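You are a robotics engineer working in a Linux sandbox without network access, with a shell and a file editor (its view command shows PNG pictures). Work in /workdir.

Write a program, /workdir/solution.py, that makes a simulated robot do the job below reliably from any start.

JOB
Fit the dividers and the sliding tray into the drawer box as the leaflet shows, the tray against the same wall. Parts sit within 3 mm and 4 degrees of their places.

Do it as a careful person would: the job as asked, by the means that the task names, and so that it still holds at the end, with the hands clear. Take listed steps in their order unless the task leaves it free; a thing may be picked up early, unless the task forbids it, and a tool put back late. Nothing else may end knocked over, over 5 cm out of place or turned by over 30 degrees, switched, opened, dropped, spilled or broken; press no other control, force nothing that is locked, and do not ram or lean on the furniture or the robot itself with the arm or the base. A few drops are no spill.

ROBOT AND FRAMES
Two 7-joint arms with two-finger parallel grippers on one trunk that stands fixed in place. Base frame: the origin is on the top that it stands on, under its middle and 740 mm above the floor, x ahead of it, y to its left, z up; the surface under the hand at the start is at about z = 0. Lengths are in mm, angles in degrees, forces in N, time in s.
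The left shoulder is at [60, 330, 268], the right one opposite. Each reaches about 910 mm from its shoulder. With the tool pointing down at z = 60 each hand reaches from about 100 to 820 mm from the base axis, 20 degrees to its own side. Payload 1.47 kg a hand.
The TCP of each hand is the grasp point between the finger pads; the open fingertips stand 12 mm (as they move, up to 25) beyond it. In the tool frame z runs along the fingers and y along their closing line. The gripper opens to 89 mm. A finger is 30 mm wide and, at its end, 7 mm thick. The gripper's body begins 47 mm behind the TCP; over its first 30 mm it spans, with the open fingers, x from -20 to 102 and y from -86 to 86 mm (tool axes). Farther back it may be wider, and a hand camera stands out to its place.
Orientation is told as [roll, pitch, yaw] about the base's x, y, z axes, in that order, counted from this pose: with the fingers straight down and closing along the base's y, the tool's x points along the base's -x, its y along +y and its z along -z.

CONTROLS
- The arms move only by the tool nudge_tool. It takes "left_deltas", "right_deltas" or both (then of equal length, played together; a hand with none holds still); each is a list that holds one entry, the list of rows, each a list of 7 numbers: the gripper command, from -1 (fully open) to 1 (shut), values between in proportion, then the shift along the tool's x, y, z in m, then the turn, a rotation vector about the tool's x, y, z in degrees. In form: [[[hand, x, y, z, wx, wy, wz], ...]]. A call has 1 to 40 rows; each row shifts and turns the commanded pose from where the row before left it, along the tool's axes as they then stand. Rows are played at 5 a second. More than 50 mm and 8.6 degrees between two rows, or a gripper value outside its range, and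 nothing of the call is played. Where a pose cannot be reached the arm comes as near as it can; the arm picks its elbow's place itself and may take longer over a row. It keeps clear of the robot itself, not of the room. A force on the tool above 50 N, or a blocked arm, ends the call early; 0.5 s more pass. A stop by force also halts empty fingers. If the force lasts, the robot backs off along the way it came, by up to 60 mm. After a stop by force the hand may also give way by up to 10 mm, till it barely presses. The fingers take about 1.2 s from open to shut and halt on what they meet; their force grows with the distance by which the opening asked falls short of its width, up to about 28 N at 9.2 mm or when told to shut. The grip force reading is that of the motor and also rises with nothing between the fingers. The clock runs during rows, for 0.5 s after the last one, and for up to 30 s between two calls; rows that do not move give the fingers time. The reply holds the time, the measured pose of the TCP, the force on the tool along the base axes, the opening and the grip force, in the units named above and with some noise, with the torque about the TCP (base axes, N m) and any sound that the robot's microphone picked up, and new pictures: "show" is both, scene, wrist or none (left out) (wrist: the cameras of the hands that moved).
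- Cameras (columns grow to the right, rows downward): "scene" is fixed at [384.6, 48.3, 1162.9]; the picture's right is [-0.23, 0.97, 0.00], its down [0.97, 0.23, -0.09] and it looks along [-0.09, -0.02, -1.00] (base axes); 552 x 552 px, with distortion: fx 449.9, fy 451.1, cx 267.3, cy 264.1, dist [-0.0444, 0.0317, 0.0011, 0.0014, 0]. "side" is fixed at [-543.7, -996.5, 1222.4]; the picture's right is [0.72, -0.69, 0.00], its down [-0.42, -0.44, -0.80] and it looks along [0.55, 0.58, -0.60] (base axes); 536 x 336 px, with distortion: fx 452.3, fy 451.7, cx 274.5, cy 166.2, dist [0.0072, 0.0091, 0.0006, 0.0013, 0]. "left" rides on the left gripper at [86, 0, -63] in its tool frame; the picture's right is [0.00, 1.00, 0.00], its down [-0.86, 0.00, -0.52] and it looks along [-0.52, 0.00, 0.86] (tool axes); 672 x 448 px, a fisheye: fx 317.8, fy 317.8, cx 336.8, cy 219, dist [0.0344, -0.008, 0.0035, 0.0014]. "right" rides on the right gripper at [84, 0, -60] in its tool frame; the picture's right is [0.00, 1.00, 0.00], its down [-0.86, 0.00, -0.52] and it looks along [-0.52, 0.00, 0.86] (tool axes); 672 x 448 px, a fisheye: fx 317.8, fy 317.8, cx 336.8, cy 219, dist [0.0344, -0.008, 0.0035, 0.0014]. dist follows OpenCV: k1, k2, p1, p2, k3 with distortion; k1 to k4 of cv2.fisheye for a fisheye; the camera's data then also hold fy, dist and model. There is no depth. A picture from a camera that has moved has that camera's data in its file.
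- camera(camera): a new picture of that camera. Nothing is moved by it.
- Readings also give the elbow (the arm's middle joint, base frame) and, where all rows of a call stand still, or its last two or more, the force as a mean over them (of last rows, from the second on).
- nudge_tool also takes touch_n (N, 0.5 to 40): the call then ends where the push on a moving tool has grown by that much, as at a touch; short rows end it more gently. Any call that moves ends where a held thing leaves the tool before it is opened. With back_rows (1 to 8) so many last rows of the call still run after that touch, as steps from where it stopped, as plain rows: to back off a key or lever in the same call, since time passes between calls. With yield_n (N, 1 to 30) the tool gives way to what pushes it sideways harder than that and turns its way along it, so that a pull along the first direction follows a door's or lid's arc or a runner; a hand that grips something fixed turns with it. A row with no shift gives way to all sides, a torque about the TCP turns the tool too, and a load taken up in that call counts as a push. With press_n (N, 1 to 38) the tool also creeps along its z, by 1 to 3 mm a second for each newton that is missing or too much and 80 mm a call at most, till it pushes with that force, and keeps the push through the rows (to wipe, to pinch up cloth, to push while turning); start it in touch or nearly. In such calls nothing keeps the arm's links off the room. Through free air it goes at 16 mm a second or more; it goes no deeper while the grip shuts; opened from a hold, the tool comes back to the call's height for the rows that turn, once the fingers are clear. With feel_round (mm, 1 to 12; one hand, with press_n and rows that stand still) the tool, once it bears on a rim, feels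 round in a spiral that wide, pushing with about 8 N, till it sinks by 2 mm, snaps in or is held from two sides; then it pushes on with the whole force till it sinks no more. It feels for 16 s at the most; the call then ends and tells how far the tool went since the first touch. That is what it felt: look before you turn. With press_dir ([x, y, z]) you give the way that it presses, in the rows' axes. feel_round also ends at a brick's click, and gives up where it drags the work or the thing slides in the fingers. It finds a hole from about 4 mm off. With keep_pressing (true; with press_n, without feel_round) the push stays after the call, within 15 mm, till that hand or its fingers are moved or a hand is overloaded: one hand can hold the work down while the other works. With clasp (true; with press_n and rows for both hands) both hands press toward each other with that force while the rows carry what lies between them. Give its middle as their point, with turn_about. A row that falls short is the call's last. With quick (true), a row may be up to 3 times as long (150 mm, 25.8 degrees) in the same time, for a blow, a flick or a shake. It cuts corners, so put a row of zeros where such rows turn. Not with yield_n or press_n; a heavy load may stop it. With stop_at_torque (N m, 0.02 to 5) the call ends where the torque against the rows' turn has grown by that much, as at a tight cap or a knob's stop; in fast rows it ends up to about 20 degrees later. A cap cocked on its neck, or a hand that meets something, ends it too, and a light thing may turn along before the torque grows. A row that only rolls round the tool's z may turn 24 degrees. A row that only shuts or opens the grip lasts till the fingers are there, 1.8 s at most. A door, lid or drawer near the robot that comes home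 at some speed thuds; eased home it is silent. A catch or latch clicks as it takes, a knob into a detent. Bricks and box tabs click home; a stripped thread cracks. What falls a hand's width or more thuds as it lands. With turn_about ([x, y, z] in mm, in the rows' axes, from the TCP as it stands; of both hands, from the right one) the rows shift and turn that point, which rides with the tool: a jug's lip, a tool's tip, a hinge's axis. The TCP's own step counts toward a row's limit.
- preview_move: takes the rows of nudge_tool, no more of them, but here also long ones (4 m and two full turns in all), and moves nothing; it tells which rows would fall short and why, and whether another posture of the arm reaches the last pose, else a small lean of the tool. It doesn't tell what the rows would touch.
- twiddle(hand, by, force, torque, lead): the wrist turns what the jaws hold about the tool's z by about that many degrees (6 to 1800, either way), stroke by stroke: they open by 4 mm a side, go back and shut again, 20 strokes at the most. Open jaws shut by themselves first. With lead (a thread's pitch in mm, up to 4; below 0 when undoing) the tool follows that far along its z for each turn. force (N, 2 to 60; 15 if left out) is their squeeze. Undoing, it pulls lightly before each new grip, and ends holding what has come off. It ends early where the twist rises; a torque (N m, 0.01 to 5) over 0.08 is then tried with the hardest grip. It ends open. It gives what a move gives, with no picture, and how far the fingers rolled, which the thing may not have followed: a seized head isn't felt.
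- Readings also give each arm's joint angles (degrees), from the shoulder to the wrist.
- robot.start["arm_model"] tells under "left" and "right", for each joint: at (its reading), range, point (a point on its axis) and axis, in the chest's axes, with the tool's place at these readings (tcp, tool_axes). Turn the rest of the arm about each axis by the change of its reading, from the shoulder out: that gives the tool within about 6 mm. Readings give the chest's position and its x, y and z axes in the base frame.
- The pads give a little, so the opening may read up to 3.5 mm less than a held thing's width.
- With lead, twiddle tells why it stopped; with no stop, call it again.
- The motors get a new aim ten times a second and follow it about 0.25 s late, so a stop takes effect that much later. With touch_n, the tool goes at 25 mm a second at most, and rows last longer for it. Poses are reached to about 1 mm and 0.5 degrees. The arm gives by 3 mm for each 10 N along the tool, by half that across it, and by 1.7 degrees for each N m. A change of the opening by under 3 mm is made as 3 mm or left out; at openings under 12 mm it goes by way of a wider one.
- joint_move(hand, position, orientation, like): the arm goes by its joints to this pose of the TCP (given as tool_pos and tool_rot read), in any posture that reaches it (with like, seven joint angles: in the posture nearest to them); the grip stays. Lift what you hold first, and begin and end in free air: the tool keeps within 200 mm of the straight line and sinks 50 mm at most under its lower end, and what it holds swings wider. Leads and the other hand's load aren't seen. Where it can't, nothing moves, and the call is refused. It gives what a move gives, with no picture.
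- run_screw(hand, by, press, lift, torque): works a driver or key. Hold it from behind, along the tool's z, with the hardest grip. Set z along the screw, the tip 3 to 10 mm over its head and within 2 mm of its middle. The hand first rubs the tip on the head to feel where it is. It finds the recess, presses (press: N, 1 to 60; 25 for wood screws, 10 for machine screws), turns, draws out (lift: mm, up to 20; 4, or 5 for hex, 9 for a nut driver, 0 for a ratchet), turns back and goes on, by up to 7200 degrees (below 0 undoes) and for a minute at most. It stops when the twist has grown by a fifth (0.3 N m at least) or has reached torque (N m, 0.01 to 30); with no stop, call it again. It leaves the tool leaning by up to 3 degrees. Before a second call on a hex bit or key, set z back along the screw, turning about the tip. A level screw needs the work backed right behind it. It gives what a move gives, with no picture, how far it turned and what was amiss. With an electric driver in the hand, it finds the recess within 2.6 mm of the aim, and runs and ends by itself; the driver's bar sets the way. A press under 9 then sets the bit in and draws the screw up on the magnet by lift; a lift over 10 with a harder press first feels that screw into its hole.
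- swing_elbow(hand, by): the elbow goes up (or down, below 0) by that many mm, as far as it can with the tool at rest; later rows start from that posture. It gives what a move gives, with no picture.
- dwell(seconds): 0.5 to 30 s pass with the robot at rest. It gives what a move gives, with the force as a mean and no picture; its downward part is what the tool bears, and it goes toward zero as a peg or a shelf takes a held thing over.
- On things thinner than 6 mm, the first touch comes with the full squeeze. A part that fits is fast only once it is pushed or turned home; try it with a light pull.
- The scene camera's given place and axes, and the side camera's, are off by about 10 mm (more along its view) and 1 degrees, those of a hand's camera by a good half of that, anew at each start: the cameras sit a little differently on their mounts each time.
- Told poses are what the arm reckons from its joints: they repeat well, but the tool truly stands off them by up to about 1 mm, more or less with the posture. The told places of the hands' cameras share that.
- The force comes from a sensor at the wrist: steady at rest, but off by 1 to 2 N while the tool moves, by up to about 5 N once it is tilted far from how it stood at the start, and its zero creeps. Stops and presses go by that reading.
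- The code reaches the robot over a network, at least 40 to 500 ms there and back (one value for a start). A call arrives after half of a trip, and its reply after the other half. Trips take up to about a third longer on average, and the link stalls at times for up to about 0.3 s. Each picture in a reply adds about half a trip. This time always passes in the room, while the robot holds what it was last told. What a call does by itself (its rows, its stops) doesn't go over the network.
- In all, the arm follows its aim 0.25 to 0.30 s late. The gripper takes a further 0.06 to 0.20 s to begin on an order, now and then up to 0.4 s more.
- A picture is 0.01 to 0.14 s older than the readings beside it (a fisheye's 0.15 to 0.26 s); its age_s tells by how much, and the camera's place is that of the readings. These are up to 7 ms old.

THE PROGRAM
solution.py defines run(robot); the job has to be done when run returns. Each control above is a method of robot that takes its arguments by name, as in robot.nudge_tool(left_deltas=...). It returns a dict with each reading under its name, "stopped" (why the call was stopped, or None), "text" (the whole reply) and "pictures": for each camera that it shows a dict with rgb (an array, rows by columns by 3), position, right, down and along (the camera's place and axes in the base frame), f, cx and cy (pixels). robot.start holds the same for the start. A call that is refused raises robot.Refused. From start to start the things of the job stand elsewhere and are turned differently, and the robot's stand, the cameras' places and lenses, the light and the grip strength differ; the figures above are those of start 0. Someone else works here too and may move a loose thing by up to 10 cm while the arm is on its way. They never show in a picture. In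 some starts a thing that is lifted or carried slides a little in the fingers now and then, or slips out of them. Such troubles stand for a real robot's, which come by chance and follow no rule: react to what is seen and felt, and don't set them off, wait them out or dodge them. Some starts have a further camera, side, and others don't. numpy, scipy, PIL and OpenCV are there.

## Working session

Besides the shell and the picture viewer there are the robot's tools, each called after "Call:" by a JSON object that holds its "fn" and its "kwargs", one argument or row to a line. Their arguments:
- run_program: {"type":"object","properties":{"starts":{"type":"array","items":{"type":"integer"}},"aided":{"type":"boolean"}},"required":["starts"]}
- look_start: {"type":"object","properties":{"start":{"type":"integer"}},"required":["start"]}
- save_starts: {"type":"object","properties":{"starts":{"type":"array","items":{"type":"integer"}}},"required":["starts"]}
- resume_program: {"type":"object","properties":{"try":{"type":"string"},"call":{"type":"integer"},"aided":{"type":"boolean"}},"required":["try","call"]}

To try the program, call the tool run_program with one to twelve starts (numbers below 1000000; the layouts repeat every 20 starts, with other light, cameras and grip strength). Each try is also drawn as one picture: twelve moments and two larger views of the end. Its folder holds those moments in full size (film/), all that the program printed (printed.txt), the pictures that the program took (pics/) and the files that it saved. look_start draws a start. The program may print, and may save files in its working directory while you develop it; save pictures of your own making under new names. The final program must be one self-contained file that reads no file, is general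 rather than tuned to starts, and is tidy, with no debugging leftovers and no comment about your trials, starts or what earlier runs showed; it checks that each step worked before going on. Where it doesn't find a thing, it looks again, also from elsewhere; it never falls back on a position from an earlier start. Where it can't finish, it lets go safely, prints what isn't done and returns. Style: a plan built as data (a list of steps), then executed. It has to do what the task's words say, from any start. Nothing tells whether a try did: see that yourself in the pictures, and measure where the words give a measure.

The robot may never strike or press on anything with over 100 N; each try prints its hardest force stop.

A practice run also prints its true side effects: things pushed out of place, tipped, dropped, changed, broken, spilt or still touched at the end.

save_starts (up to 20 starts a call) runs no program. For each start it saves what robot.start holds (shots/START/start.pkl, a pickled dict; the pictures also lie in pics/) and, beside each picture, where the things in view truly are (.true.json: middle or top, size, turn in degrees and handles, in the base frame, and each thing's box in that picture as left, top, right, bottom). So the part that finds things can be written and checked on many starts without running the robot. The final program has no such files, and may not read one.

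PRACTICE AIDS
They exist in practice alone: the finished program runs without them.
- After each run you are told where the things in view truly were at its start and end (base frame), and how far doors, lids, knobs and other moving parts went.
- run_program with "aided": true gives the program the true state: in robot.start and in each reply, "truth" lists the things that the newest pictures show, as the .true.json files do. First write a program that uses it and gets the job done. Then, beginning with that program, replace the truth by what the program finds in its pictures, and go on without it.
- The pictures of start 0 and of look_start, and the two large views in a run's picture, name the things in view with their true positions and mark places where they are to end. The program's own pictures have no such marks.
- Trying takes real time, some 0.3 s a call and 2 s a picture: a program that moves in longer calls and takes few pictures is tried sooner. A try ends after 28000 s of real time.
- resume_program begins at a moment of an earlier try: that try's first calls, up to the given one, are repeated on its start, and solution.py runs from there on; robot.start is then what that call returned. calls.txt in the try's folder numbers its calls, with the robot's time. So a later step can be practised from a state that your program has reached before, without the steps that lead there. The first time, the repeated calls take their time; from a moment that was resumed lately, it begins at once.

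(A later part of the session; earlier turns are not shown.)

```bash
cd /workdir; cat fit0.py; ls runs; ls runs/006_start7; cat runs/006_start7/printed.txt | cut -c1-220 | head -150
```

```text
from lib import *
from scipy.optimize import least_squares
from scipy.spatial.transform import Rotation as Rot
from scipy.ndimage import map_coordinates, gaussian_filter
def corr(cam,d):
    C=np.stack([cam['right'],cam['down'],cam['along']],1)
    u,_,vt=np.linalg.svd(C); C=u@vt
    c=dict(cam); c['position']=cam['position']+C@d[:3]
    C=C@Rot.from_rotvec(d[3:6],degrees=True).as_matrix()
    c['right'],c['down'],c['along']=C.T
    return c
def grey(cam):
    if 'g' not in cam: cam['g']=gaussian_filter(cam['rgb'].astype(float)@[.4,.45,.15],0.6)
    return cam['g']
def seg(a,b,bright,step=6,trim=3):
    a=np.array(a,float);b=np.array(b,float);L=np.linalg.norm(b-a); n=step if step<0 else 0
    return a,b,np.array(bright,float)
def samples(segs,counts):
    P=[];D=[];B=[]
    for (a,b,br),n in zip(segs,counts):
        t=(np.arange(n)+.5)/n
        P.append(a+t[:,None]*(b-a)); D.append(np.tile((b-a)/np.linalg.norm(b-a),(n,1))); B.append(np.tile(br,(n,1)))
    return np.vstack(P),np.vstack(D),np.vstack(B)
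def finger_mask():
    m=np.ones((448,672),np.uint8)
    for s in (1,-1):
        pts=np.array([[185,270],[222,275],[245,325],[225,400],[225,448],[40,448],[95,365],[135,350]],float)
        if s<0: pts[:,0]=674-pts[:,0]
        cv2.fillPoly(m,[pts.astype(np.int32)],0)
    m[408:]=0; m[:3]=0
    yy,xx=np.mgrid[:448,:672]; m[np.hypot(xx-336.8,yy-219)>335]=0
    return m
FM=finger_mask()
def search(cam,P,D,B,w,thr=4):
    uv=project(cam,P); t=project(cam,P+D*.5)-uv; t/=np.linalg.norm(t,axis=1)[:,None]
    n=np.stack([-t[:,1],t[:,0]],1); b=project(cam,P+B*.5)-uv
    n*=np.sign((n*b).sum(1))[:,None]
    s=np.arange(-w-1,w+1.01,.25); g=grey(cam)
    prof=0
    for o in (-1,0,1):
        q=uv[:,None]+s[None,:,None]*n[:,None]+o*t[:,None]
        prof=prof+map_coordinates(g,[q[...,1],q[...,0]],order=1,mode='nearest')/3
    gr=(prof[:,4:]-prof[:,:-4]); ss=s[2:-2]
    k=gr.argmax(1); i=np.arange(len(k)); kk=np.clip(k,2,len(ss)-3)
    a,b_,c=gr[i,kk-2],gr[i,kk],gr[i,kk+2]
    off=ss[kk]+.5*np.clip(.5*(a-c)/np.minimum(a-2*b_+c,-1e-6),-1,1)
    ui=np.round(uv).astype(int)
    ok=(k==kk)&(b_>thr)&(ui[:,0]>=0)&(ui[:,0]<672)&(ui[:,1]>=0)&(ui[:,1]<448)
    ok[ok]&=FM[ui[ok,1],ui[ok,0]]>0
    return uv+off[:,None]*n,n,ok
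def fit(cams,model,p0,free,ws,prior={},step=5,verbose=True):
    p=dict(p0); segs=model(p); counts=[max(1,int(np.linalg.norm(b-a)/step)) for a,b,_ in segs]
    dv=lambda p:np.array([p['c%d'%i] for i in range(6)])
    for w in ws:
        P,D,B=samples(model(p),counts)
        obs=[search(corr(c,dv(p)),P,D,B,w) for c in cams]
        def res(x,split=False):
            q=dict(p); q.update(zip(free,x)); P,_,_=samples(model(q),counts)
            r=[((project(corr(c,dv(q)),P[ok])-T[ok])*n[ok]).sum(1)+q.get('bloom',0)*-1 for c,(T,n,ok) in zip(cams,obs)]
            if split: return r
            return np.concatenate(r+[[(q[k]-m)/s for k,(m,s) in prior.items()]])
        sol=least_squares(res,[p[k] for k in free],loss='cauchy',f_scale=max(.3,w/8))
        p.update(zip(free,sol.x))
    r=res(sol.x,True)
    if verbose:
        print({k:round(float(p[k]),2) for k in free}); print([(len(x),round(float(np.median(abs(x))),2)) for x in r])
    return p,[corr(c,dv(p)) for c in cams]
def draw(cam,segs,sc=2):
    im=cv2.resize(cam['rgb'],None,fx=sc,fy=sc,interpolation=cv2.INTER_CUBIC)
    for a,b,_ in segs:
        uv=(project(cam,np.linspace(a,b,20))+.5)*sc-.5
        cv2.polylines(im,[np.round(uv*16).astype(np.int32)],False,(255,0,255),1,cv2.LINE_AA,4)
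    return im
def place(segs,x,y,yaw):
    R=Rot.from_euler('z',yaw,degrees=True).as_matrix(); o=np.array([x,y,0])
    return [(R@a+o,R@b+o,R@c) for a,b,c in segs]
def boxmodel(p):
    a,b,t,h=p['a'],p['b'],p['t'],p['h']; S=[]
    for s in (1,-1):
        for y0,y1 in [(-136,-92),(-76,-36),(-20,20),(36,76),(92,136)]:
            S.append(seg([s*a,y0,h],[s*a,y1,h],[s,0,0]))
        for x0,x1 in [(-116,-48),(-32,32),(48,116)]:
            S.append(seg([x0,s*b,h],[x1,s*b,h],[0,s,0]))
        S.append(seg([-116,s*(b+t),h],[126,s*(b+t),h],[0,-s,0]))
    S.append(seg([a+t,-140,h],[a+t,140,h],[-1,0,0]))
    return place(S,p['x'],p['y'],p['yaw'])
if __name__=='__main__':
    P='runs/002_start1/pics'
    cams=[load(f'{P}/{n}_left.png') for n in ['026','027','030','031','033','034','037','038']]
    p=dict(x=380.5,y=24,yaw=0,a=120,b=140,t=12,h=108,bloom=0,**{'c%d'%i:0 for i in range(6)})
    pr={'c%d'%i:(0,5 if i<3 else .6) for i in range(6)}
    p,cc=fit(cams,boxmodel,p,['x','y','yaw']+list(pr),[16,12,8,5,3],pr)
    p,cc=fit(cams,boxmodel,p,['x','y','yaw','a','b','t','bloom']+list(pr),[3,2,2],pr)
    ims=[topview(c,p['h'],211,531,-156,204,0.45,20) for c in [cc[1],cc[3],cc[5],cc[7]]]
    save('tmp/a.png',np.vstack([np.hstack(ims[:2]),np.hstack(ims[2:])]))
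    pickle.dump((p,cc),open('tmp/fit0.pkl','wb'))
002_start1
003_start1
004_start1
005_start1
006_start0
006_start10
006_start12
006_start14
006_start15
006_start17
006_start18
006_start2
006_start3
006_start5
006_start7
006_start9
calls.txt
film
film.png
pics
printed.txt
solution.py
 l to [453.9 396.5 291.4] err [ 0.  -0.3 -0.3] [ 0.   0.1 -0.2] f [-0.1 -0.1 -0.3] tq [ 0.01 -0.03  0.02] gap 88.8 t 2.0  
 l to [400. 250. 330.] err [ 0.  -0.2 -0.2] [ 0.2 -0.2  0. ] f [-0.3 -0.1 -0.1] tq [ 0.01 -0.05 -0.01] gap 88.8 t 5.7  
 r to [389.  -44.9 308.2] err [0.  0.  0.5] [-0.1  0.1 -0.4] f [-0.3  0.3  0.1] tq [-0.04 -0.04  0.01] gap 88.8 t 7.8  
 r to [ 400. -250.  330.] err [-0.6 -0.2 -0.3] [ 0.2 -0.1 -0.1] f [-0.3 -0.1  0.3] tq [ 0.01 -0.04  0.  ] gap 88.8 t 11.4  
 r to [ 330. -420.  300.] err [-0.6  0.1 -0.8] [ 0.2 -0.  -0.1] f [-0.1  0.4  0.4] tq [-0.06 -0.01  0.01] gap 88.8 t 13.9  
cal l to [425.5  74.  215. ] err [ 0.1 -0.8 -1. ] [0. 0. 0.] f [-0.3 -0.2 -0.4] tq [ 0.02 -0.06  0.01] gap 88.8 t 16.4  
cal l to [425.5  74.  150. ] err [-0.2 -0.1 -0.4] [0. 0. 0.] f [-0.2  0.  -0.3] tq [ 0.   -0.04  0.02] gap 88.8 t 18.3  
cal l to [380.5   9.  150. ] err [ 0.3 -0.8 -0.8] [-0.  -0.1  0. ] f [-0.2  0.1 -0.1] tq [-0.03 -0.03  0.01] gap 88.8 t 22.2  
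cal l to [380.5   9.  215. ] err [ 0.1  0.1 -0.4] [ 0.  -0.2  0.1] f [-0.1  0.  -0.2] tq [ 0.   -0.02  0.02] gap 88.8 t 24.1  
 l to [435. 343. 190.] err [-0.3  0.4 -0.9] [0.  0.  0.1] f [-0.3 -0.2 -0.3] tq [ 0.02 -0.05  0.  ] gap 20.4 t 27.6  
look l to [435. 343. 117.] err [-0.2  0.2 -0.4] [0.  0.1 0. ] f [-0.1 -0.2 -0.3] tq [ 0.02 -0.02  0.  ] gap 20.4 t 29.3  
  SRC {'name': 'long divider', 'centre': [371.0, 343.0, 35.0], 'size': [288.0, 6.0, 45.0], 'yaw': 0.0, 'tilt': 0, 'foot_top_z': [12.0, 57.0]}
 l to [371. 343.  89.] err [ 0.2  0.2 -0.8] [0. 0. 0.] f [-0.2  0.  -0.2] tq [-0.01 -0.04  0.01] gap 20.4 t 31.2  
 l to [371. 343.  62.] err [ 0.7 -0.1 -0.7] [0.  0.1 0. ] f [-0.2  0.  -0.1] tq [-0.01 -0.04  0.  ] gap 20.4 t 33.7  
 l to [371. 343.  62.] err [ 0.7  0.  -0.7] [0.  0.1 0. ] f [-0.1  0.2 -0.2] tq [-0.02 -0.01  0.01] gap 6.0 t 36.0  
 l to [371. 343.  87.] err [ 0.5 -0.1 -0.4] [0. 0. 0.] f [-0.2 -0.2 -0.8] tq [ 0.   -0.04  0.01] gap 6.0 t 37.8  
lift l to [371.  343.  174.3] err [ 0.2  0.1 -0.7] [0. 0. 0.] f [ 0.   0.1 -0.8] tq [-0.03 -0.01  0.  ] gap 6.0 t 39.7  
  REL lift long divider [-1.2 -0.9 26.6] 0.0 0 [124.0, 169.0] gap 6.0 27.1
 l to [340.5  73.3 174.3] err [-0.1 -0.3 -1.1] [-0.2  0.2 -0.2] f [ 0.   0.1 -1. ] tq [-0.04  0.    0.01] gap 6.0 t 43.2  
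hover l to [340.5  73.3 163.3] err [ 0.   0.2 -0.8] [-0.2  0.1 -0.1] f [ 0.  -0.1 -0.8] tq [-0.01  0.    0.01] gap 6.0 t 44.6  
  REL hover long divider [-0.6 -0.5 26.5] -90.0 0 [113.0, 159.0] gap 6.0 26.9
  settled [ 0.   0.2 -0.8] [-0.2  0.1 -0.1]
down l to [340.5  73.3  64.3] err [ 0.4 -0.8  5. ] [ 0.1 -0.   0. ] f [-0.1  0.4  0.5] tq [-0.09  0.    0.06] gap 6.0 t 50.8 stopped in row 25 (left hand): the force on the tool changed by as much as was asked; the comma
  BOTTOM 0.0
grip l to [340.9  72.5  69.3] err [ 0.2  1.  -0.1] [0. 0. 0.] f [0.1 0.  0.1] tq [-0.01  0.01  0.  ] gap 14.0 t 52.8  
after l to [340.9  72.5 190. ] err [ 0.   1.1 -0.6] [0.  0.1 0. ] f [-0.1 -0.1 -0.4] tq [ 0.   -0.03  0.01] gap 14.0 t 54.8  
  END {'name': 'long divider', 'centre': [341.0, 74.0, 43.0], 'size': [288.0, 6.0, 45.0], 'yaw': -90.0, 'tilt': 0, 'foot_top_z': [20.0, 65.0]}
 l to [435. 451. 190.] err [ 0.2  1.1 -0.7] [-0.3 -0.   0.2] f [-0.1 -0.3 -0.5] tq [ 0.04 -0.04  0.  ] gap 20.0 t 58.3  
look l to [435. 451. 117.] err [-0.4  0.6  0. ] [-0.1 -0.   0.1] f [ 0.1 -0.2 -0.4] tq [0.   0.   0.01] gap 20.0 t 60.1  
  SRC {'name': 'long divider', 'centre': [371.0, 451.0, 35.0], 'size': [288.0, 6.0, 45.0], 'yaw': 0.0, 'tilt': 0, 'foot_top_z': [12.0, 57.0]}
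 l to [371. 451.  89.] err [ 0.2  0.7 -0.6] [-0.1 -0.1  0.1] f [ 0.2 -0.2 -0.3] tq [0.01 0.02 0.  ] gap 20.0 t 61.9  
 l to [371. 451.  62.] err [-0.3  0.8 -0.1] [-0.1 -0.   0.1] f [-0.1  0.1 -0.3] tq [-0.05 -0.02  0.01] gap 20.0 t 64.4  
 l to [371. 451.  62.] err [-0.2  0.8 -0.1] [-0.1 -0.1  0.1] f [-0.1  0.  -0.5] tq [-0.03  0.01  0.  ] gap 6.0 t 66.7  
 l to [371. 451.  87.] err [ 0.2  0.6 -0.3] [-0.1 -0.1  0.1] f [-0.3  0.1 -1.4] tq [-0.03 -0.04  0.01] gap 6.0 t 68.5  
lift l to [371.  451.  174.9] err [ 0.   0.3 -0.3] [-0.2 -0.1  0.1] f [-0.2  0.  -1.1] tq [-0.02 -0.03  0.  ] gap 6.0 t 70.4  
  REL lift long divider [-0.  -0.8 27.6] 0.0 0 [125.0, 170.0] gap 6.0 27.6
 l to [420.5  74.2 174.9] err [ 0.4  0.5 -0.1] [-0.3  0.2  0.2] f [-0.2  0.2 -1.3] tq [-0.07 -0.03  0.01] gap 6.0 t 73.9  
hover l to [420.5  74.2 163.9] err [-0.6  0.9 -0.4] [-0.3 -0.2 -0.1] f [-0.1  0.3 -0.9] tq [-0.06 -0.03  0.02] gap 6.0 t 75.4  
  REL hover long divider [-0.  -0.  27.5] -90.0 0 [113.0, 159.0] gap 6.0 27.4
  settle l to [420.9  73.7 164.1] err [0.4 1.2 0.2] [ 0.02  0.18 -0.16] f [-0.1  0.  -1. ] tq [-0.03 -0.02  0.01] gap 6.0 t 77.1  
  settle l to [420.4  73.2 163.9] err [0.1 0.5 0.2] [-0.06  0.06  0.08] f [-0.2  0.  -1. ] tq [-0.03 -0.04  0.01] gap 6.0 t 78.6  
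  settled [ 0.  -0.5  0.2] [0.  0.  0.2]
down l to [420.4  73.2  64.9] err [0.4 0.5 5. ] [-0.06  0.06  0.08] f [-1.   0.4  0.6] tq [-0.02 -0.02 -0.01] gap 6.0 t 84.7 stopped in row 26 (left hand): the force on the tool changed by as much as was asked; the comma
  BOTTOM 7.105427357601002e-15
grip l to [420.8  73.7  69.9] err [ 0.   0.  -0.1] [ 0.   0.  -0.1] f [-0.1  0.1 -0.2] tq [-0.04 -0.02  0.01] gap 14.0 t 86.5  
after l to [420.8  73.7 190. ] err [ 0.3 -0.1  0. ] [ 0.   0.  -0.1] f [-0.3  0.1 -0.2] tq [-0.04 -0.05  0.  ] gap 14.0 t 88.6  
  END {'name': 'long divider', 'centre': [421.0, 74.0, 43.0], 'size': [288.0, 6.0, 45.0], 'yaw': -90.0, 'tilt': 0, 'foot_top_z': [20.0, 65.0]}
 l to [415. 415. 190.] err [0.7 0.4 0.5] [-0.1  0.1 -0.2] f [-0.1 -0.1 -0.5] tq [ 0.   -0.02  0.01] gap 20.0 t 92.1  
look l to [415. 415. 117.] err [0.4 0.1 0. ] [ 0.   0.1 -0.4] f [-0.3  0.1 -0.3] tq [-0.04 -0.06  0.  ] gap 20.0 t 93.8  
  SRC {'name': 'cross divider', 'centre': [371.0, 415.0, 35.0], 'size': [248.0, 6.0, 45.0], 'yaw': 0.0, 'tilt': 0, 'foot_top_z': [12.0, 57.0]}
 l to [371. 415.  89.] err [ 1.  -0.5 -0.2] [ 0.   0.1 -0.3] f [-0.2 -0.2 -0.3] tq [ 0.01 -0.05  0.  ] gap 20.0 t 95.7  
 l to [371. 415.  62.] err [ 0.7 -0.3  0. ] [ 0.   0.1 -0.3] f [-0.2  0.1 -0.1] tq [-0.04 -0.03  0.01] gap 20.0 t 98.2  
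 l to [371. 415.  62.] err [ 0.7 -0.1  0. ] [ 0.1  0.1 -0.2] f [-0.1  1.   0. ] tq [-0.03 -0.04  0.07] gap 6.0 t 100.4  
 l to [371. 415.  87.] err [ 1.3 -0.2  0.4] [ 0.   0.  -0.4] f [-0.2  0.1 -0.9] tq [-0.03 -0.04  0.01] gap 6.0 t 102.1  
lift l to [371. 415. 175.] err [ 1.1 -0.1 -0.8] [ 0.   0.1 -0.4] f [-0.1  0.1 -0.9] tq [-0.04 -0.03  0.01] gap 6.0 t 104.0  
  REL lift cross divider [-1.1 -0.1 27.2] 0.0 0 [124.0, 169.0] gap 6.0 27.6
 l to [381.2  46.  175. ] err [ 0.   0.1 -0.6] [ 0.1  0.1 -0.4] f [-0.1  0.1 -0.9] tq [-0.06 -0.01  0.  ] gap 6.0 t 107.9  
hover l to [381.2  46.  164. ] err [0.2 0.3 0.2] [ 0.1  0.1 -0.4] f [-0.1  0.  -0.8] tq [-0.04 -0.03  0.  ] gap 6.0 t 109.4  
  REL hover cross divider [-1.4  0.4 27.2] 0.0 0 [114.0, 159.0] gap 6.0 26.9
  settle l to [381.1  45.8 163.9] err [ 0.3  0.5 -0.1] [ 0.16  0.16 -0.14] f [ 0.   0.1 -0.6] tq [-0.05 -0.02  0.  ] gap 6.0 t 111.0  
  settled [ 0.2  0.3 -0.2] [0.1 0.1 0.1]
down l to [381.1  45.8  65. ] err [0.7 0.5 5. ] [ 0.16  0.16 -0.14] f [-0.6  0.4  0.7] tq [-0.05  0.11 -0.03] gap 6.0 t 117.0 stopped in row 25 (left hand): the force on the tool changed by as much as was asked; the comm
  BOTTOM 0.0
grip l to [381.8  46.3  70. ] err [-0.1  0.   0. ] [-0.   0.   0.1] f [-0.1  0.  -0.1] tq [-0.03 -0.03  0.01] gap 14.0 t 118.7  
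after l to [381.8  46.3 190. ] err [-0.8  0.6 -0.1] [-0.2 -0.2  0.1] f [ 0.   0.2 -0.5] tq [-0.05 -0.02  0.01] gap 14.0 t 120.6  
  END {'name': 'cross divider', 'centre': [381.0, 46.0, 43.0], 'size': [248.0, 6.0, 45.0], 'yaw': 0.0, 'tilt': 0, 'foot_top_z': [20.0, 65.0]}
 l to [415. 379. 190.] err [-1.2 -0.9 -1.3] [-0.1 -0.1  0.1] f [-0.1  0.3 -0.4] tq [-0.06 -0.03  0.01] gap 20.0 t 124.2  
look l to [415. 379. 117.] err [-0.8 -0.4 -0.4] [-0.1 -0.1  0.2] f [-0.2  0.3 -0.1] tq [-0.08 -0.03  0.  ] gap 20.0 t 126.7  
  SRC {'name': 'cross divider', 'centre': [371.0, 379.0, 35.0], 'size': [248.0, 6.0, 45.0], 'yaw': 0.0, 'tilt': 0, 'foot_top_z': [12.0, 57.0]}
 l to [371. 379.  89.] err [-0.8 -0.3 -0.8] [-0.1 -0.1  0.2] f [ 0.   0.2 -0.3] tq [-0.05 -0.02  0.  ] gap 20.0 t 128.6  
 l to [371. 379.  62.] err [-0.8 -0.2 -0.7] [-0.1 -0.1  0.2] f [ 0.1  0.3 -0.3] tq [-0.07  0.    0.01] gap 20.0 t 131.1  
 l to [371. 379.  62.] err [-0.7 -0.2 -0.6] [-0.1 -0.1  0.2] f [ 0.2  0.2 -0.2] tq [-0.04  0.01  0.01] gap 6.0 t 133.4  
 l to [371. 379.  87.] err [-0.9 -0.1 -0.8] [-0.1 -0.1  0.2] f [-0.2 -0.1 -1. ] tq [-0.02 -0.04  0.  ] gap 6.0 t 135.1  
lift l to [371.  379.  174.4] err [-1.1  0.  -0.9] [-0.1 -0.1  0.2] f [-0.2  0.1 -0.9] tq [-0.05 -0.04  0.01] gap 6.0 t 136.9  
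  REL lift cross divider [ 0.  -0.1 31.5] 0.0 0 [119.0, 165.0] gap 6.0 27.3
 l to [379.8 102.  174.4] err [-1.3 -0.1 -0.7] [-0.1 -0.   0.1] f [-0.1  0.2 -0.8] tq [-0.06 -0.02  0.01] gap 6.0 t 139.6  
hover l to [379.8 102.  163.4] err [-0.6 -0.2 -0.2] [-0.1 -0.1  0.2] f [-0.2  0.  -0.5] tq [-0.02 -0.03  0.01] gap 6.0 t 141.0  
  REL hover cross divider [ 0.7 -0.3 31.2] 0.0 0 [109.0, 155.0] gap 6.0 27.4
  settle l to [380.2 102.1 163.5] err [-1.  -0.3 -0.5] [-0.16 -0.16  0.32] f [-0.2  0.1 -0.4] tq [-0.04 -0.04  0.01] gap 6.0 t 142.8  
  settle l to [380.5 102.2 163.8] err [-0.2 -0.7 -1. ] [-0.22 -0.22 -0.06] f [ 0.  -0.1 -0.4] tq [-0.02 -0.01  0.01] gap 6.0 t 144.3  
  settled [ 0.5 -0.5 -0.6] [-0.1 -0.1 -0.3]
down l to [380.5 102.2  64.4] err [-0.   0.2  9.6] [-0.12 -0.22  0.04] f [ 0.3  0.6 -0.1] tq [-0.04 -0.12  0.11] gap 6.0 t 150.1 stopped in row 25 (left hand): the force on the tool changed by as much as was asked; the c
  BOTTOM 4.600000000000001
grip l to [380.5 102.4  74. ] err [0. 0. 0.] [0. 0. 0.] f [-0.2  0.2 -0.2] tq [-0.05 -0.04  0.01] gap 14.0 t 151.8  
after l to [380.5 102.4 190. ] err [ 0.  -0.8 -0.3] [-0.1  0.  -0. ] f [-0.1 -0.2 -0.2] tq [ 0.   -0.01  0.01] gap 14.0 t 153.7  
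  END {'name': 'cross divider', 'centre': [381.0, 102.0, 43.0], 'size': [248.0, 6.0, 45.0], 'yaw': 0.0, 'tilt': 0, 'foot_top_z': [20.0, 65.0]}
 l to [415. 307. 190.] err [-0.2 -0.7 -0.3] [-0.1 -0.1 -0.2] f [ 0.1 -0.2 -0.5] tq [ 0.   -0.01  0.01] gap 20.0 t 156.7  
look l to [415. 307. 117.] err [-0.2 -0.2 -0.3] [-0.1 -0.1 -0.2] f [-0.2  0.2 -0.3] tq [-0.05 -0.04  0.02] gap 20.0 t 159.2  
  SRC {'name': 'cross divider', 'centre': [371.0, 307.0, 35.0], 'size': [248.0, 6.0, 45.0], 'yaw': 0.0, 'tilt': 0, 'foot_top_z': [12.0, 57.0]}
 l to [371. 307.  89.] err [-0.5 -0.5 -0.3] [-0.1 -0.1 -0.2] f [ 0.2  0.  -0.2] tq [-0.02  0.02  0.01] gap 20.0 t 161.0  
 l to [371. 307.  62.] err [-0.4 -0.2 -0.2] [-0.1 -0.1 -0.2] f [-0.2  0.1 -0.1] tq [-0.06 -0.04  0.01] gap 20.0 t 163.5  
 l to [371. 307.  62.] err [-0.4 -0.1 -0.2] [-0.1 -0.1 -0.2] f [-0.2  0.3 -0.1] tq [-0.07 -0.04  0.01] gap 6.0 t 165.8  
 l to [371. 307.  87.] err [-0.5 -0.3 -0.2] [-0.1 -0.1 -0.2] f [-0.2 -0.1 -0.5] tq [-0.03 -0.03  0.02] gap 0.0 t 167.6  
lift l to [371.  307.  174.8] err [ -0.5  -0.5 -74. ] [-0.1 -0.1 -0.2] f [-0.3  0.3 -0.4] tq [-0.07 -0.05  0.  ] gap 0.0 t 168.6 stopped in row 1 (left hand): the held thing left the tool; the commanded pose is now the m
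  REL lift cross divider [ 0.4 -0.6 65.8] 0.0 0 [12.0, 57.0] gap 0.0 21.9
 l to [380.1 -10.  174.8] err [-0.1 -0.3 -0.1] [ 0.1 -0.  -0.2] f [ 0.   0.1 -0.2] tq [-0.05  0.    0.01] gap 0.0 t 171.6  
hover l to [380.1 -10.  163.8] err [-0.1  0.1 -0.7] [ 0.   0.  -0.2] f [-0.1  0.2  0.1] tq [-0.07 -0.03  0.01] gap 0.0 t 173.1  
  REL hover cross divider [ -2.2 -56.9 128.1] -1.0 0 [12.0, 57.0] gap 0.0 22.6
grip l to [380.1 -10.  163.8] err [ 0.   0.  -0.5] [-0.  -0.1 -0.2] f [-0.1  0.3  0. ] tq [-0.07 -0.02  0.01] gap 14.0 t 175.4  
 l to [380.1 -10.  190. ] err [ 0.4 -0.5  0.1] [-0.  -0.1 -0.2] f [-0.3  0.1 -0.3] tq [-0.05 -0.06  0.  ] gap 14.0 t 176.9  
 l to [415. 271. 190.] err [ 0.   0.2 -0.1] [-0.2 -0.1 -0.2] f [-0.3  0.  -0.1] tq [-0.03 -0.05  0.01] gap 14.0 t 179.8  
look l to [415. 271. 117.] err [ 0.  -0.4  0. ] [-0.1  0.  -0.2] f [-0.2  0.  -0.1] tq [-0.04 -0.04  0.02] gap 14.0 t 181.5  
  SRC {'name': 'cross divider', 'centre': [378.0, 83.0, 35.0], 'size': [248.0, 6.0, 45.0], 'yaw': -1.0, 'tilt': 0, 'foot_top_z': [12.0, 57.0]}
 l to [378.  83.  89.] err [ 0.2 -0.5 -0.1] [ 0.2 -0.  -0. ] f [-0.1  0.3 -0.1] tq [-0.07 -0.02  0.01] gap 14.0 t 184.0  
 l to [378.  83.  74.] err [-0.1 -0.5  0.2] [ 0.2  0.1 -0. ] f [-0.2  0.1 -0.1] tq [-0.05 -0.03  0.01] gap 14.0 t 185.9  
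 l to [378.  83.  74.] err [ 0.  -0.6  0.2] [ 0.2 -0.   0.1] f [ 0.  -0.2 -0.1] tq [-0.06 -0.04  0.05] gap 6.0 t 188.0  
 l to [378.  83.  99.] err [ 0.8 -1.  -0.1] [ 0.2 -0.  -0. ] f [-0.2  0.2 -0.6] tq [-0.07 -0.03  0.  ] gap 6.0 t 189.7  
lift l to [378.   83.  187.2] err [ 0.3 -0.3 -0.3] [ 0.2 -0.  -0. ] f [ 0.   0.4 -0.6] tq [-0.08  0.    0.01] gap 6.0 t 191.6  
  REL lift cross divider [-0.3 -0.2 39.9] -1.0 0 [125.0, 170.0] gap 6.0 27.2
 l to [380.5 158.  187.2] err [-0.5 -0.4 -0.7] [0.1 0.  0. ] f [-0.1 -0.2 -0.4] tq [ 0.   -0.02  0.01] gap 6.0 t 193.1  
hover l to [380.5 158.  176.2] err [ 0.2  0.  -0.3] [0.1 0.  0. ] f [-0.1  0.2 -0.4] tq [-0.06 -0.03  0.01] gap 6.0 t 194.6  
  REL hover cross divider [ 0.3  0.1 39.9] 0.0 0 [113.0, 159.0] gap 6.0 27.1
  settled [ 0.2  0.  -0.3] [0.1 0.  0. ]
down l to [380.5 158.   77.2] err [ 0.6 -0.5 11. ] [0.1 0.  0. ] f [-0.3  0.8  1. ] tq [-0.09 -0.28  0.02] gap 6.0 t 200.6 stopped in row 24 (left hand): the force on the tool changed by as much as was asked; the command
  BOTTOM 6.0
grip l to [381.1 157.5  88.2] err [-0.1 -0.1 -0.1] [0. 0. 0.] f [ 0.2  0.3 -0.1] tq [-0.08  0.02  0.  ] gap 14.0 t 202.2  
after l to [381.1 157.5 190. ] err [-1.1  0.3 -0.3] [0. 0. 0.] f [ 0.   0.2 -0.1] tq [-0.05 -0.01  0.01] gap 14.0 t 204.1  
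  END {'name': 'cross divider', 'centre': [381.0, 136.0, 29.0], 'size': [248.0, 6.0, 45.0], 'yaw': -1.0, 'tilt': 90, 'foot_top_z': [26.0, 32.0]}
 l to [330. 450. 300.] err [-0.7  0.8 -0.9] [-0.1 -0.1 -0. ] f [0.  0.2 0. ] tq [-0.05  0.    0.01] gap 14.0 t 207.2  
cal r to [425.5  74.  215. ] err [-0.5  0.3  1.3] [ 0.2 -0.  -0.1] f [-0.8 -0.2  0. ] tq [ 0.05 -0.12 -0.02] gap 88.8 t 211.2  
cal r to [425.5  74.  150. ] err [-0.2  0.9  1.7] [ 0.2 -0.  -0.1] f [-0.3  0.  -0.2] tq [ 0.   -0.05 -0.02] gap 88.8 t 213.0  
cal r to [380.5 139.  150. ] err [-0.1  1.3  1.9] [ 0.   0.1 -0.2] f [ 0.   0.2 -0.3] tq [-0.02  0.   -0.01] gap 88.8 t 217.0  
cal r to [380.5 139.  215. ] err [-0.4  0.7  2. ] [ 0.2 -0.1 -0.2] f [-0.4  0.   0. ] tq [ 0.01 -0.05 -0.01] gap 88.8 t 218.9  
traylook r to [ 411. -191.  215.] err [-0.7  0.4  0.2] [ 0.1 -0.2 -0.1] f [-0.4 -0.1 -0.1] tq [ 0.03 -0.06 -0.01] gap 88.8 t 222.8  
  SRC {'name': 'sliding tray', 'centre': [372.0, -394.0, 30.0], 'size': [104.0, 234.0, 36.0], 'yaw': -91.0, 'tilt': 0, 'foot_top_z': [12.0, 48.0]}
traynear r to [ 371.2 -442.    85. ] err [-1.   0.7 -0.1] [0.2 0.1 0.2] f [-0.2  0.1  0.3] tq [-0.01 -0.01 -0.01] gap 26.0 t 225.9  
 r to [ 371.2 -442.    49. ] err [-1.   0.8  0.2] [0.2 0.1 0.2] f [-0.2 -0.3  0. ] tq [ 0.05 -0.02  0.  ] gap 26.0 t 228.9  
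traygrip r to [ 371.2 -442.    49. ] err [-0.9  0.8  0.3] [ 0.2  0.1 -0.2] f [ 0.2 -0.4  1.2] tq [0.04 0.22 0.03] gap 8.1 t 231.2  
  REL grip sliding tray [  1.7 -48.2  19.5] -91.0 0 [12.0, 48.0] gap 8.1 27.9
 r to [ 371.2 -442.    74. ] err [-0.7  0.9  0.5] [ 0.1  0.1 -0.3] f [-0.2  0.  -1.8] tq [-0.08 -0.03 -0.01] gap 8.1 t 233.1  
lift r to [ 371.2 -442.   162.3] err [-1.1  0.8 -0.5] [ 0.1  0.1 -0.3] f [-0.3 -0.1 -1.5] tq [-0.05 -0.04 -0.01] gap 8.1 t 235.0  
  REL lift sliding tray [  1.8 -48.2  21.9] -91.0 0 [121.0, 159.0] gap 8.1 27.7
hover r to [380.5 108.  162.3] err [-0.7  1.2  1.3] [ 0.4  0.1 -0.2] f [-0.2 -0.2 -1.6] tq [-0.03 -0.02 -0.01] gap 8.1 t 239.3  
  REL hover sliding tray [  2.1 -47.7  21.9] -90.0 0 [124.0, 160.0] gap 8.1 27.8
 r to [380.5 108.   97.3] err [-0.4  0.7  1.7] [ 0.4  0.1 -0.2] f [-0.8 -0.3 -1.2] tq [-0.03 -0.12 -0.01] gap 8.1 t 243.4  
  BOTTOM -3.299999999999997
 r to [380.5 108.   98.3] err [-0.4  0.6  1.4] [ 0.4  0.1 -0.2] f [-0.6 -0.3 -1.4] tq [-0.03 -0.1  -0.01] gap 8.1 t 244.5  
 r to [380.5 118.   98.3] err [-0.1  1.   1.8] [ 0.4  0.1 -0.2] f [-0.5 -0.3 -1.7] tq [-0.01 -0.08  0.01] gap 8.1 t 247.8  
 r to [380.5 118.   95.3] err [0.  0.7 1.6] [ 0.4  0.1 -0.2] f [-0.5  0.1 -1.7] tq [-0.09 -0.08  0.  ] gap 8.1 t 249.8  
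grip r to [380.5 118.   95.3] err [0.  0.7 1.7] [ 0.4  0.1 -0.2] f [-0.3 -0.3  0. ] tq [ 0.04 -0.03  0.  ] gap 19.6 t 251.9  
after r to [380.5 118.  190. ] err [-0.7  0.9  1.8] [ 0.1 -0.1 -0.1] f [-0.3 -0.2 -0.1] tq [ 0.03 -0.05  0.  ] gap 19.6 t 253.8  
  END {'name': 'sliding tray', 'centre': [382.0, 161.0, 49.0], 'size': [104.0, 234.0, 36.0], 'yaw': -91.0, 'tilt': 6, 'foot_top_z': [26.0, 72.0]}
 r to [ 337.5 -304.   190. ] err [-1.2  0.   0.3] [ 0.2 -0.1 -0.2] f [-0.1 -0.2  0.1] tq [ 0.03 -0.01 -0.01] gap 19.6 t 257.2  
look r to [ 337.5 -304.   102. ] err [-0.2  0.9 27.4] [ 0.2  0.4 -0. ] f [-0.5  0.   1.3] tq [ 0.   -0.05  0.  ] gap 19.6 t 258.9 stopped in row 4 (right hand): the force on the tool passed its limit at 50 N (the reading
  SRC {'name': 'tray divider', 'centre': [301.0, -487.0, 27.0], 'size': [93.0, 6.0, 30.0], 'yaw': -1.0, 'tilt': 0, 'foot_top_z': [12.0, 42.0]}
 r to [ 301. -487.   74.] err [-0.7 -0.1 -0.5] [ 0.1 -0.1  0.1] f [-0.3 -0.3  0.1] tq [ 0.06 -0.05  0.  ] gap 19.6 t 261.4  
 r to [ 301. -487.   51.] err [-0.1  0.2  0. ] [-0.  -0.1  0.2] f [-0.4  0.  -0.1] tq [ 0.02 -0.05  0.  ] gap 19.6 t 263.7  
 r to [ 301. -487.   51.] err [ 0.1 -0.1  0. ] [-0.  -0.2 -0.1] f [-0.4 -1.4 -0.2] tq [-0.02 -0.05  0.06] gap 6.0 t 265.8  
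 r to [ 301. -487.   76.] err [-0.3  0.  -0.8] [-0.  -0.2 -0.2] f [-0.6 -0.2 -0.1] tq [ 0.03 -0.1   0.  ] gap 6.0 t 267.5  
lift r to [ 301. -487.  164.] err [-0.4 -0.5 -1.2] [-0.  -0.1 -0.2] f [-0.3 -0.1 -0.1] tq [ 0.02 -0.04 -0.01] gap 6.0 t 269.5  
```

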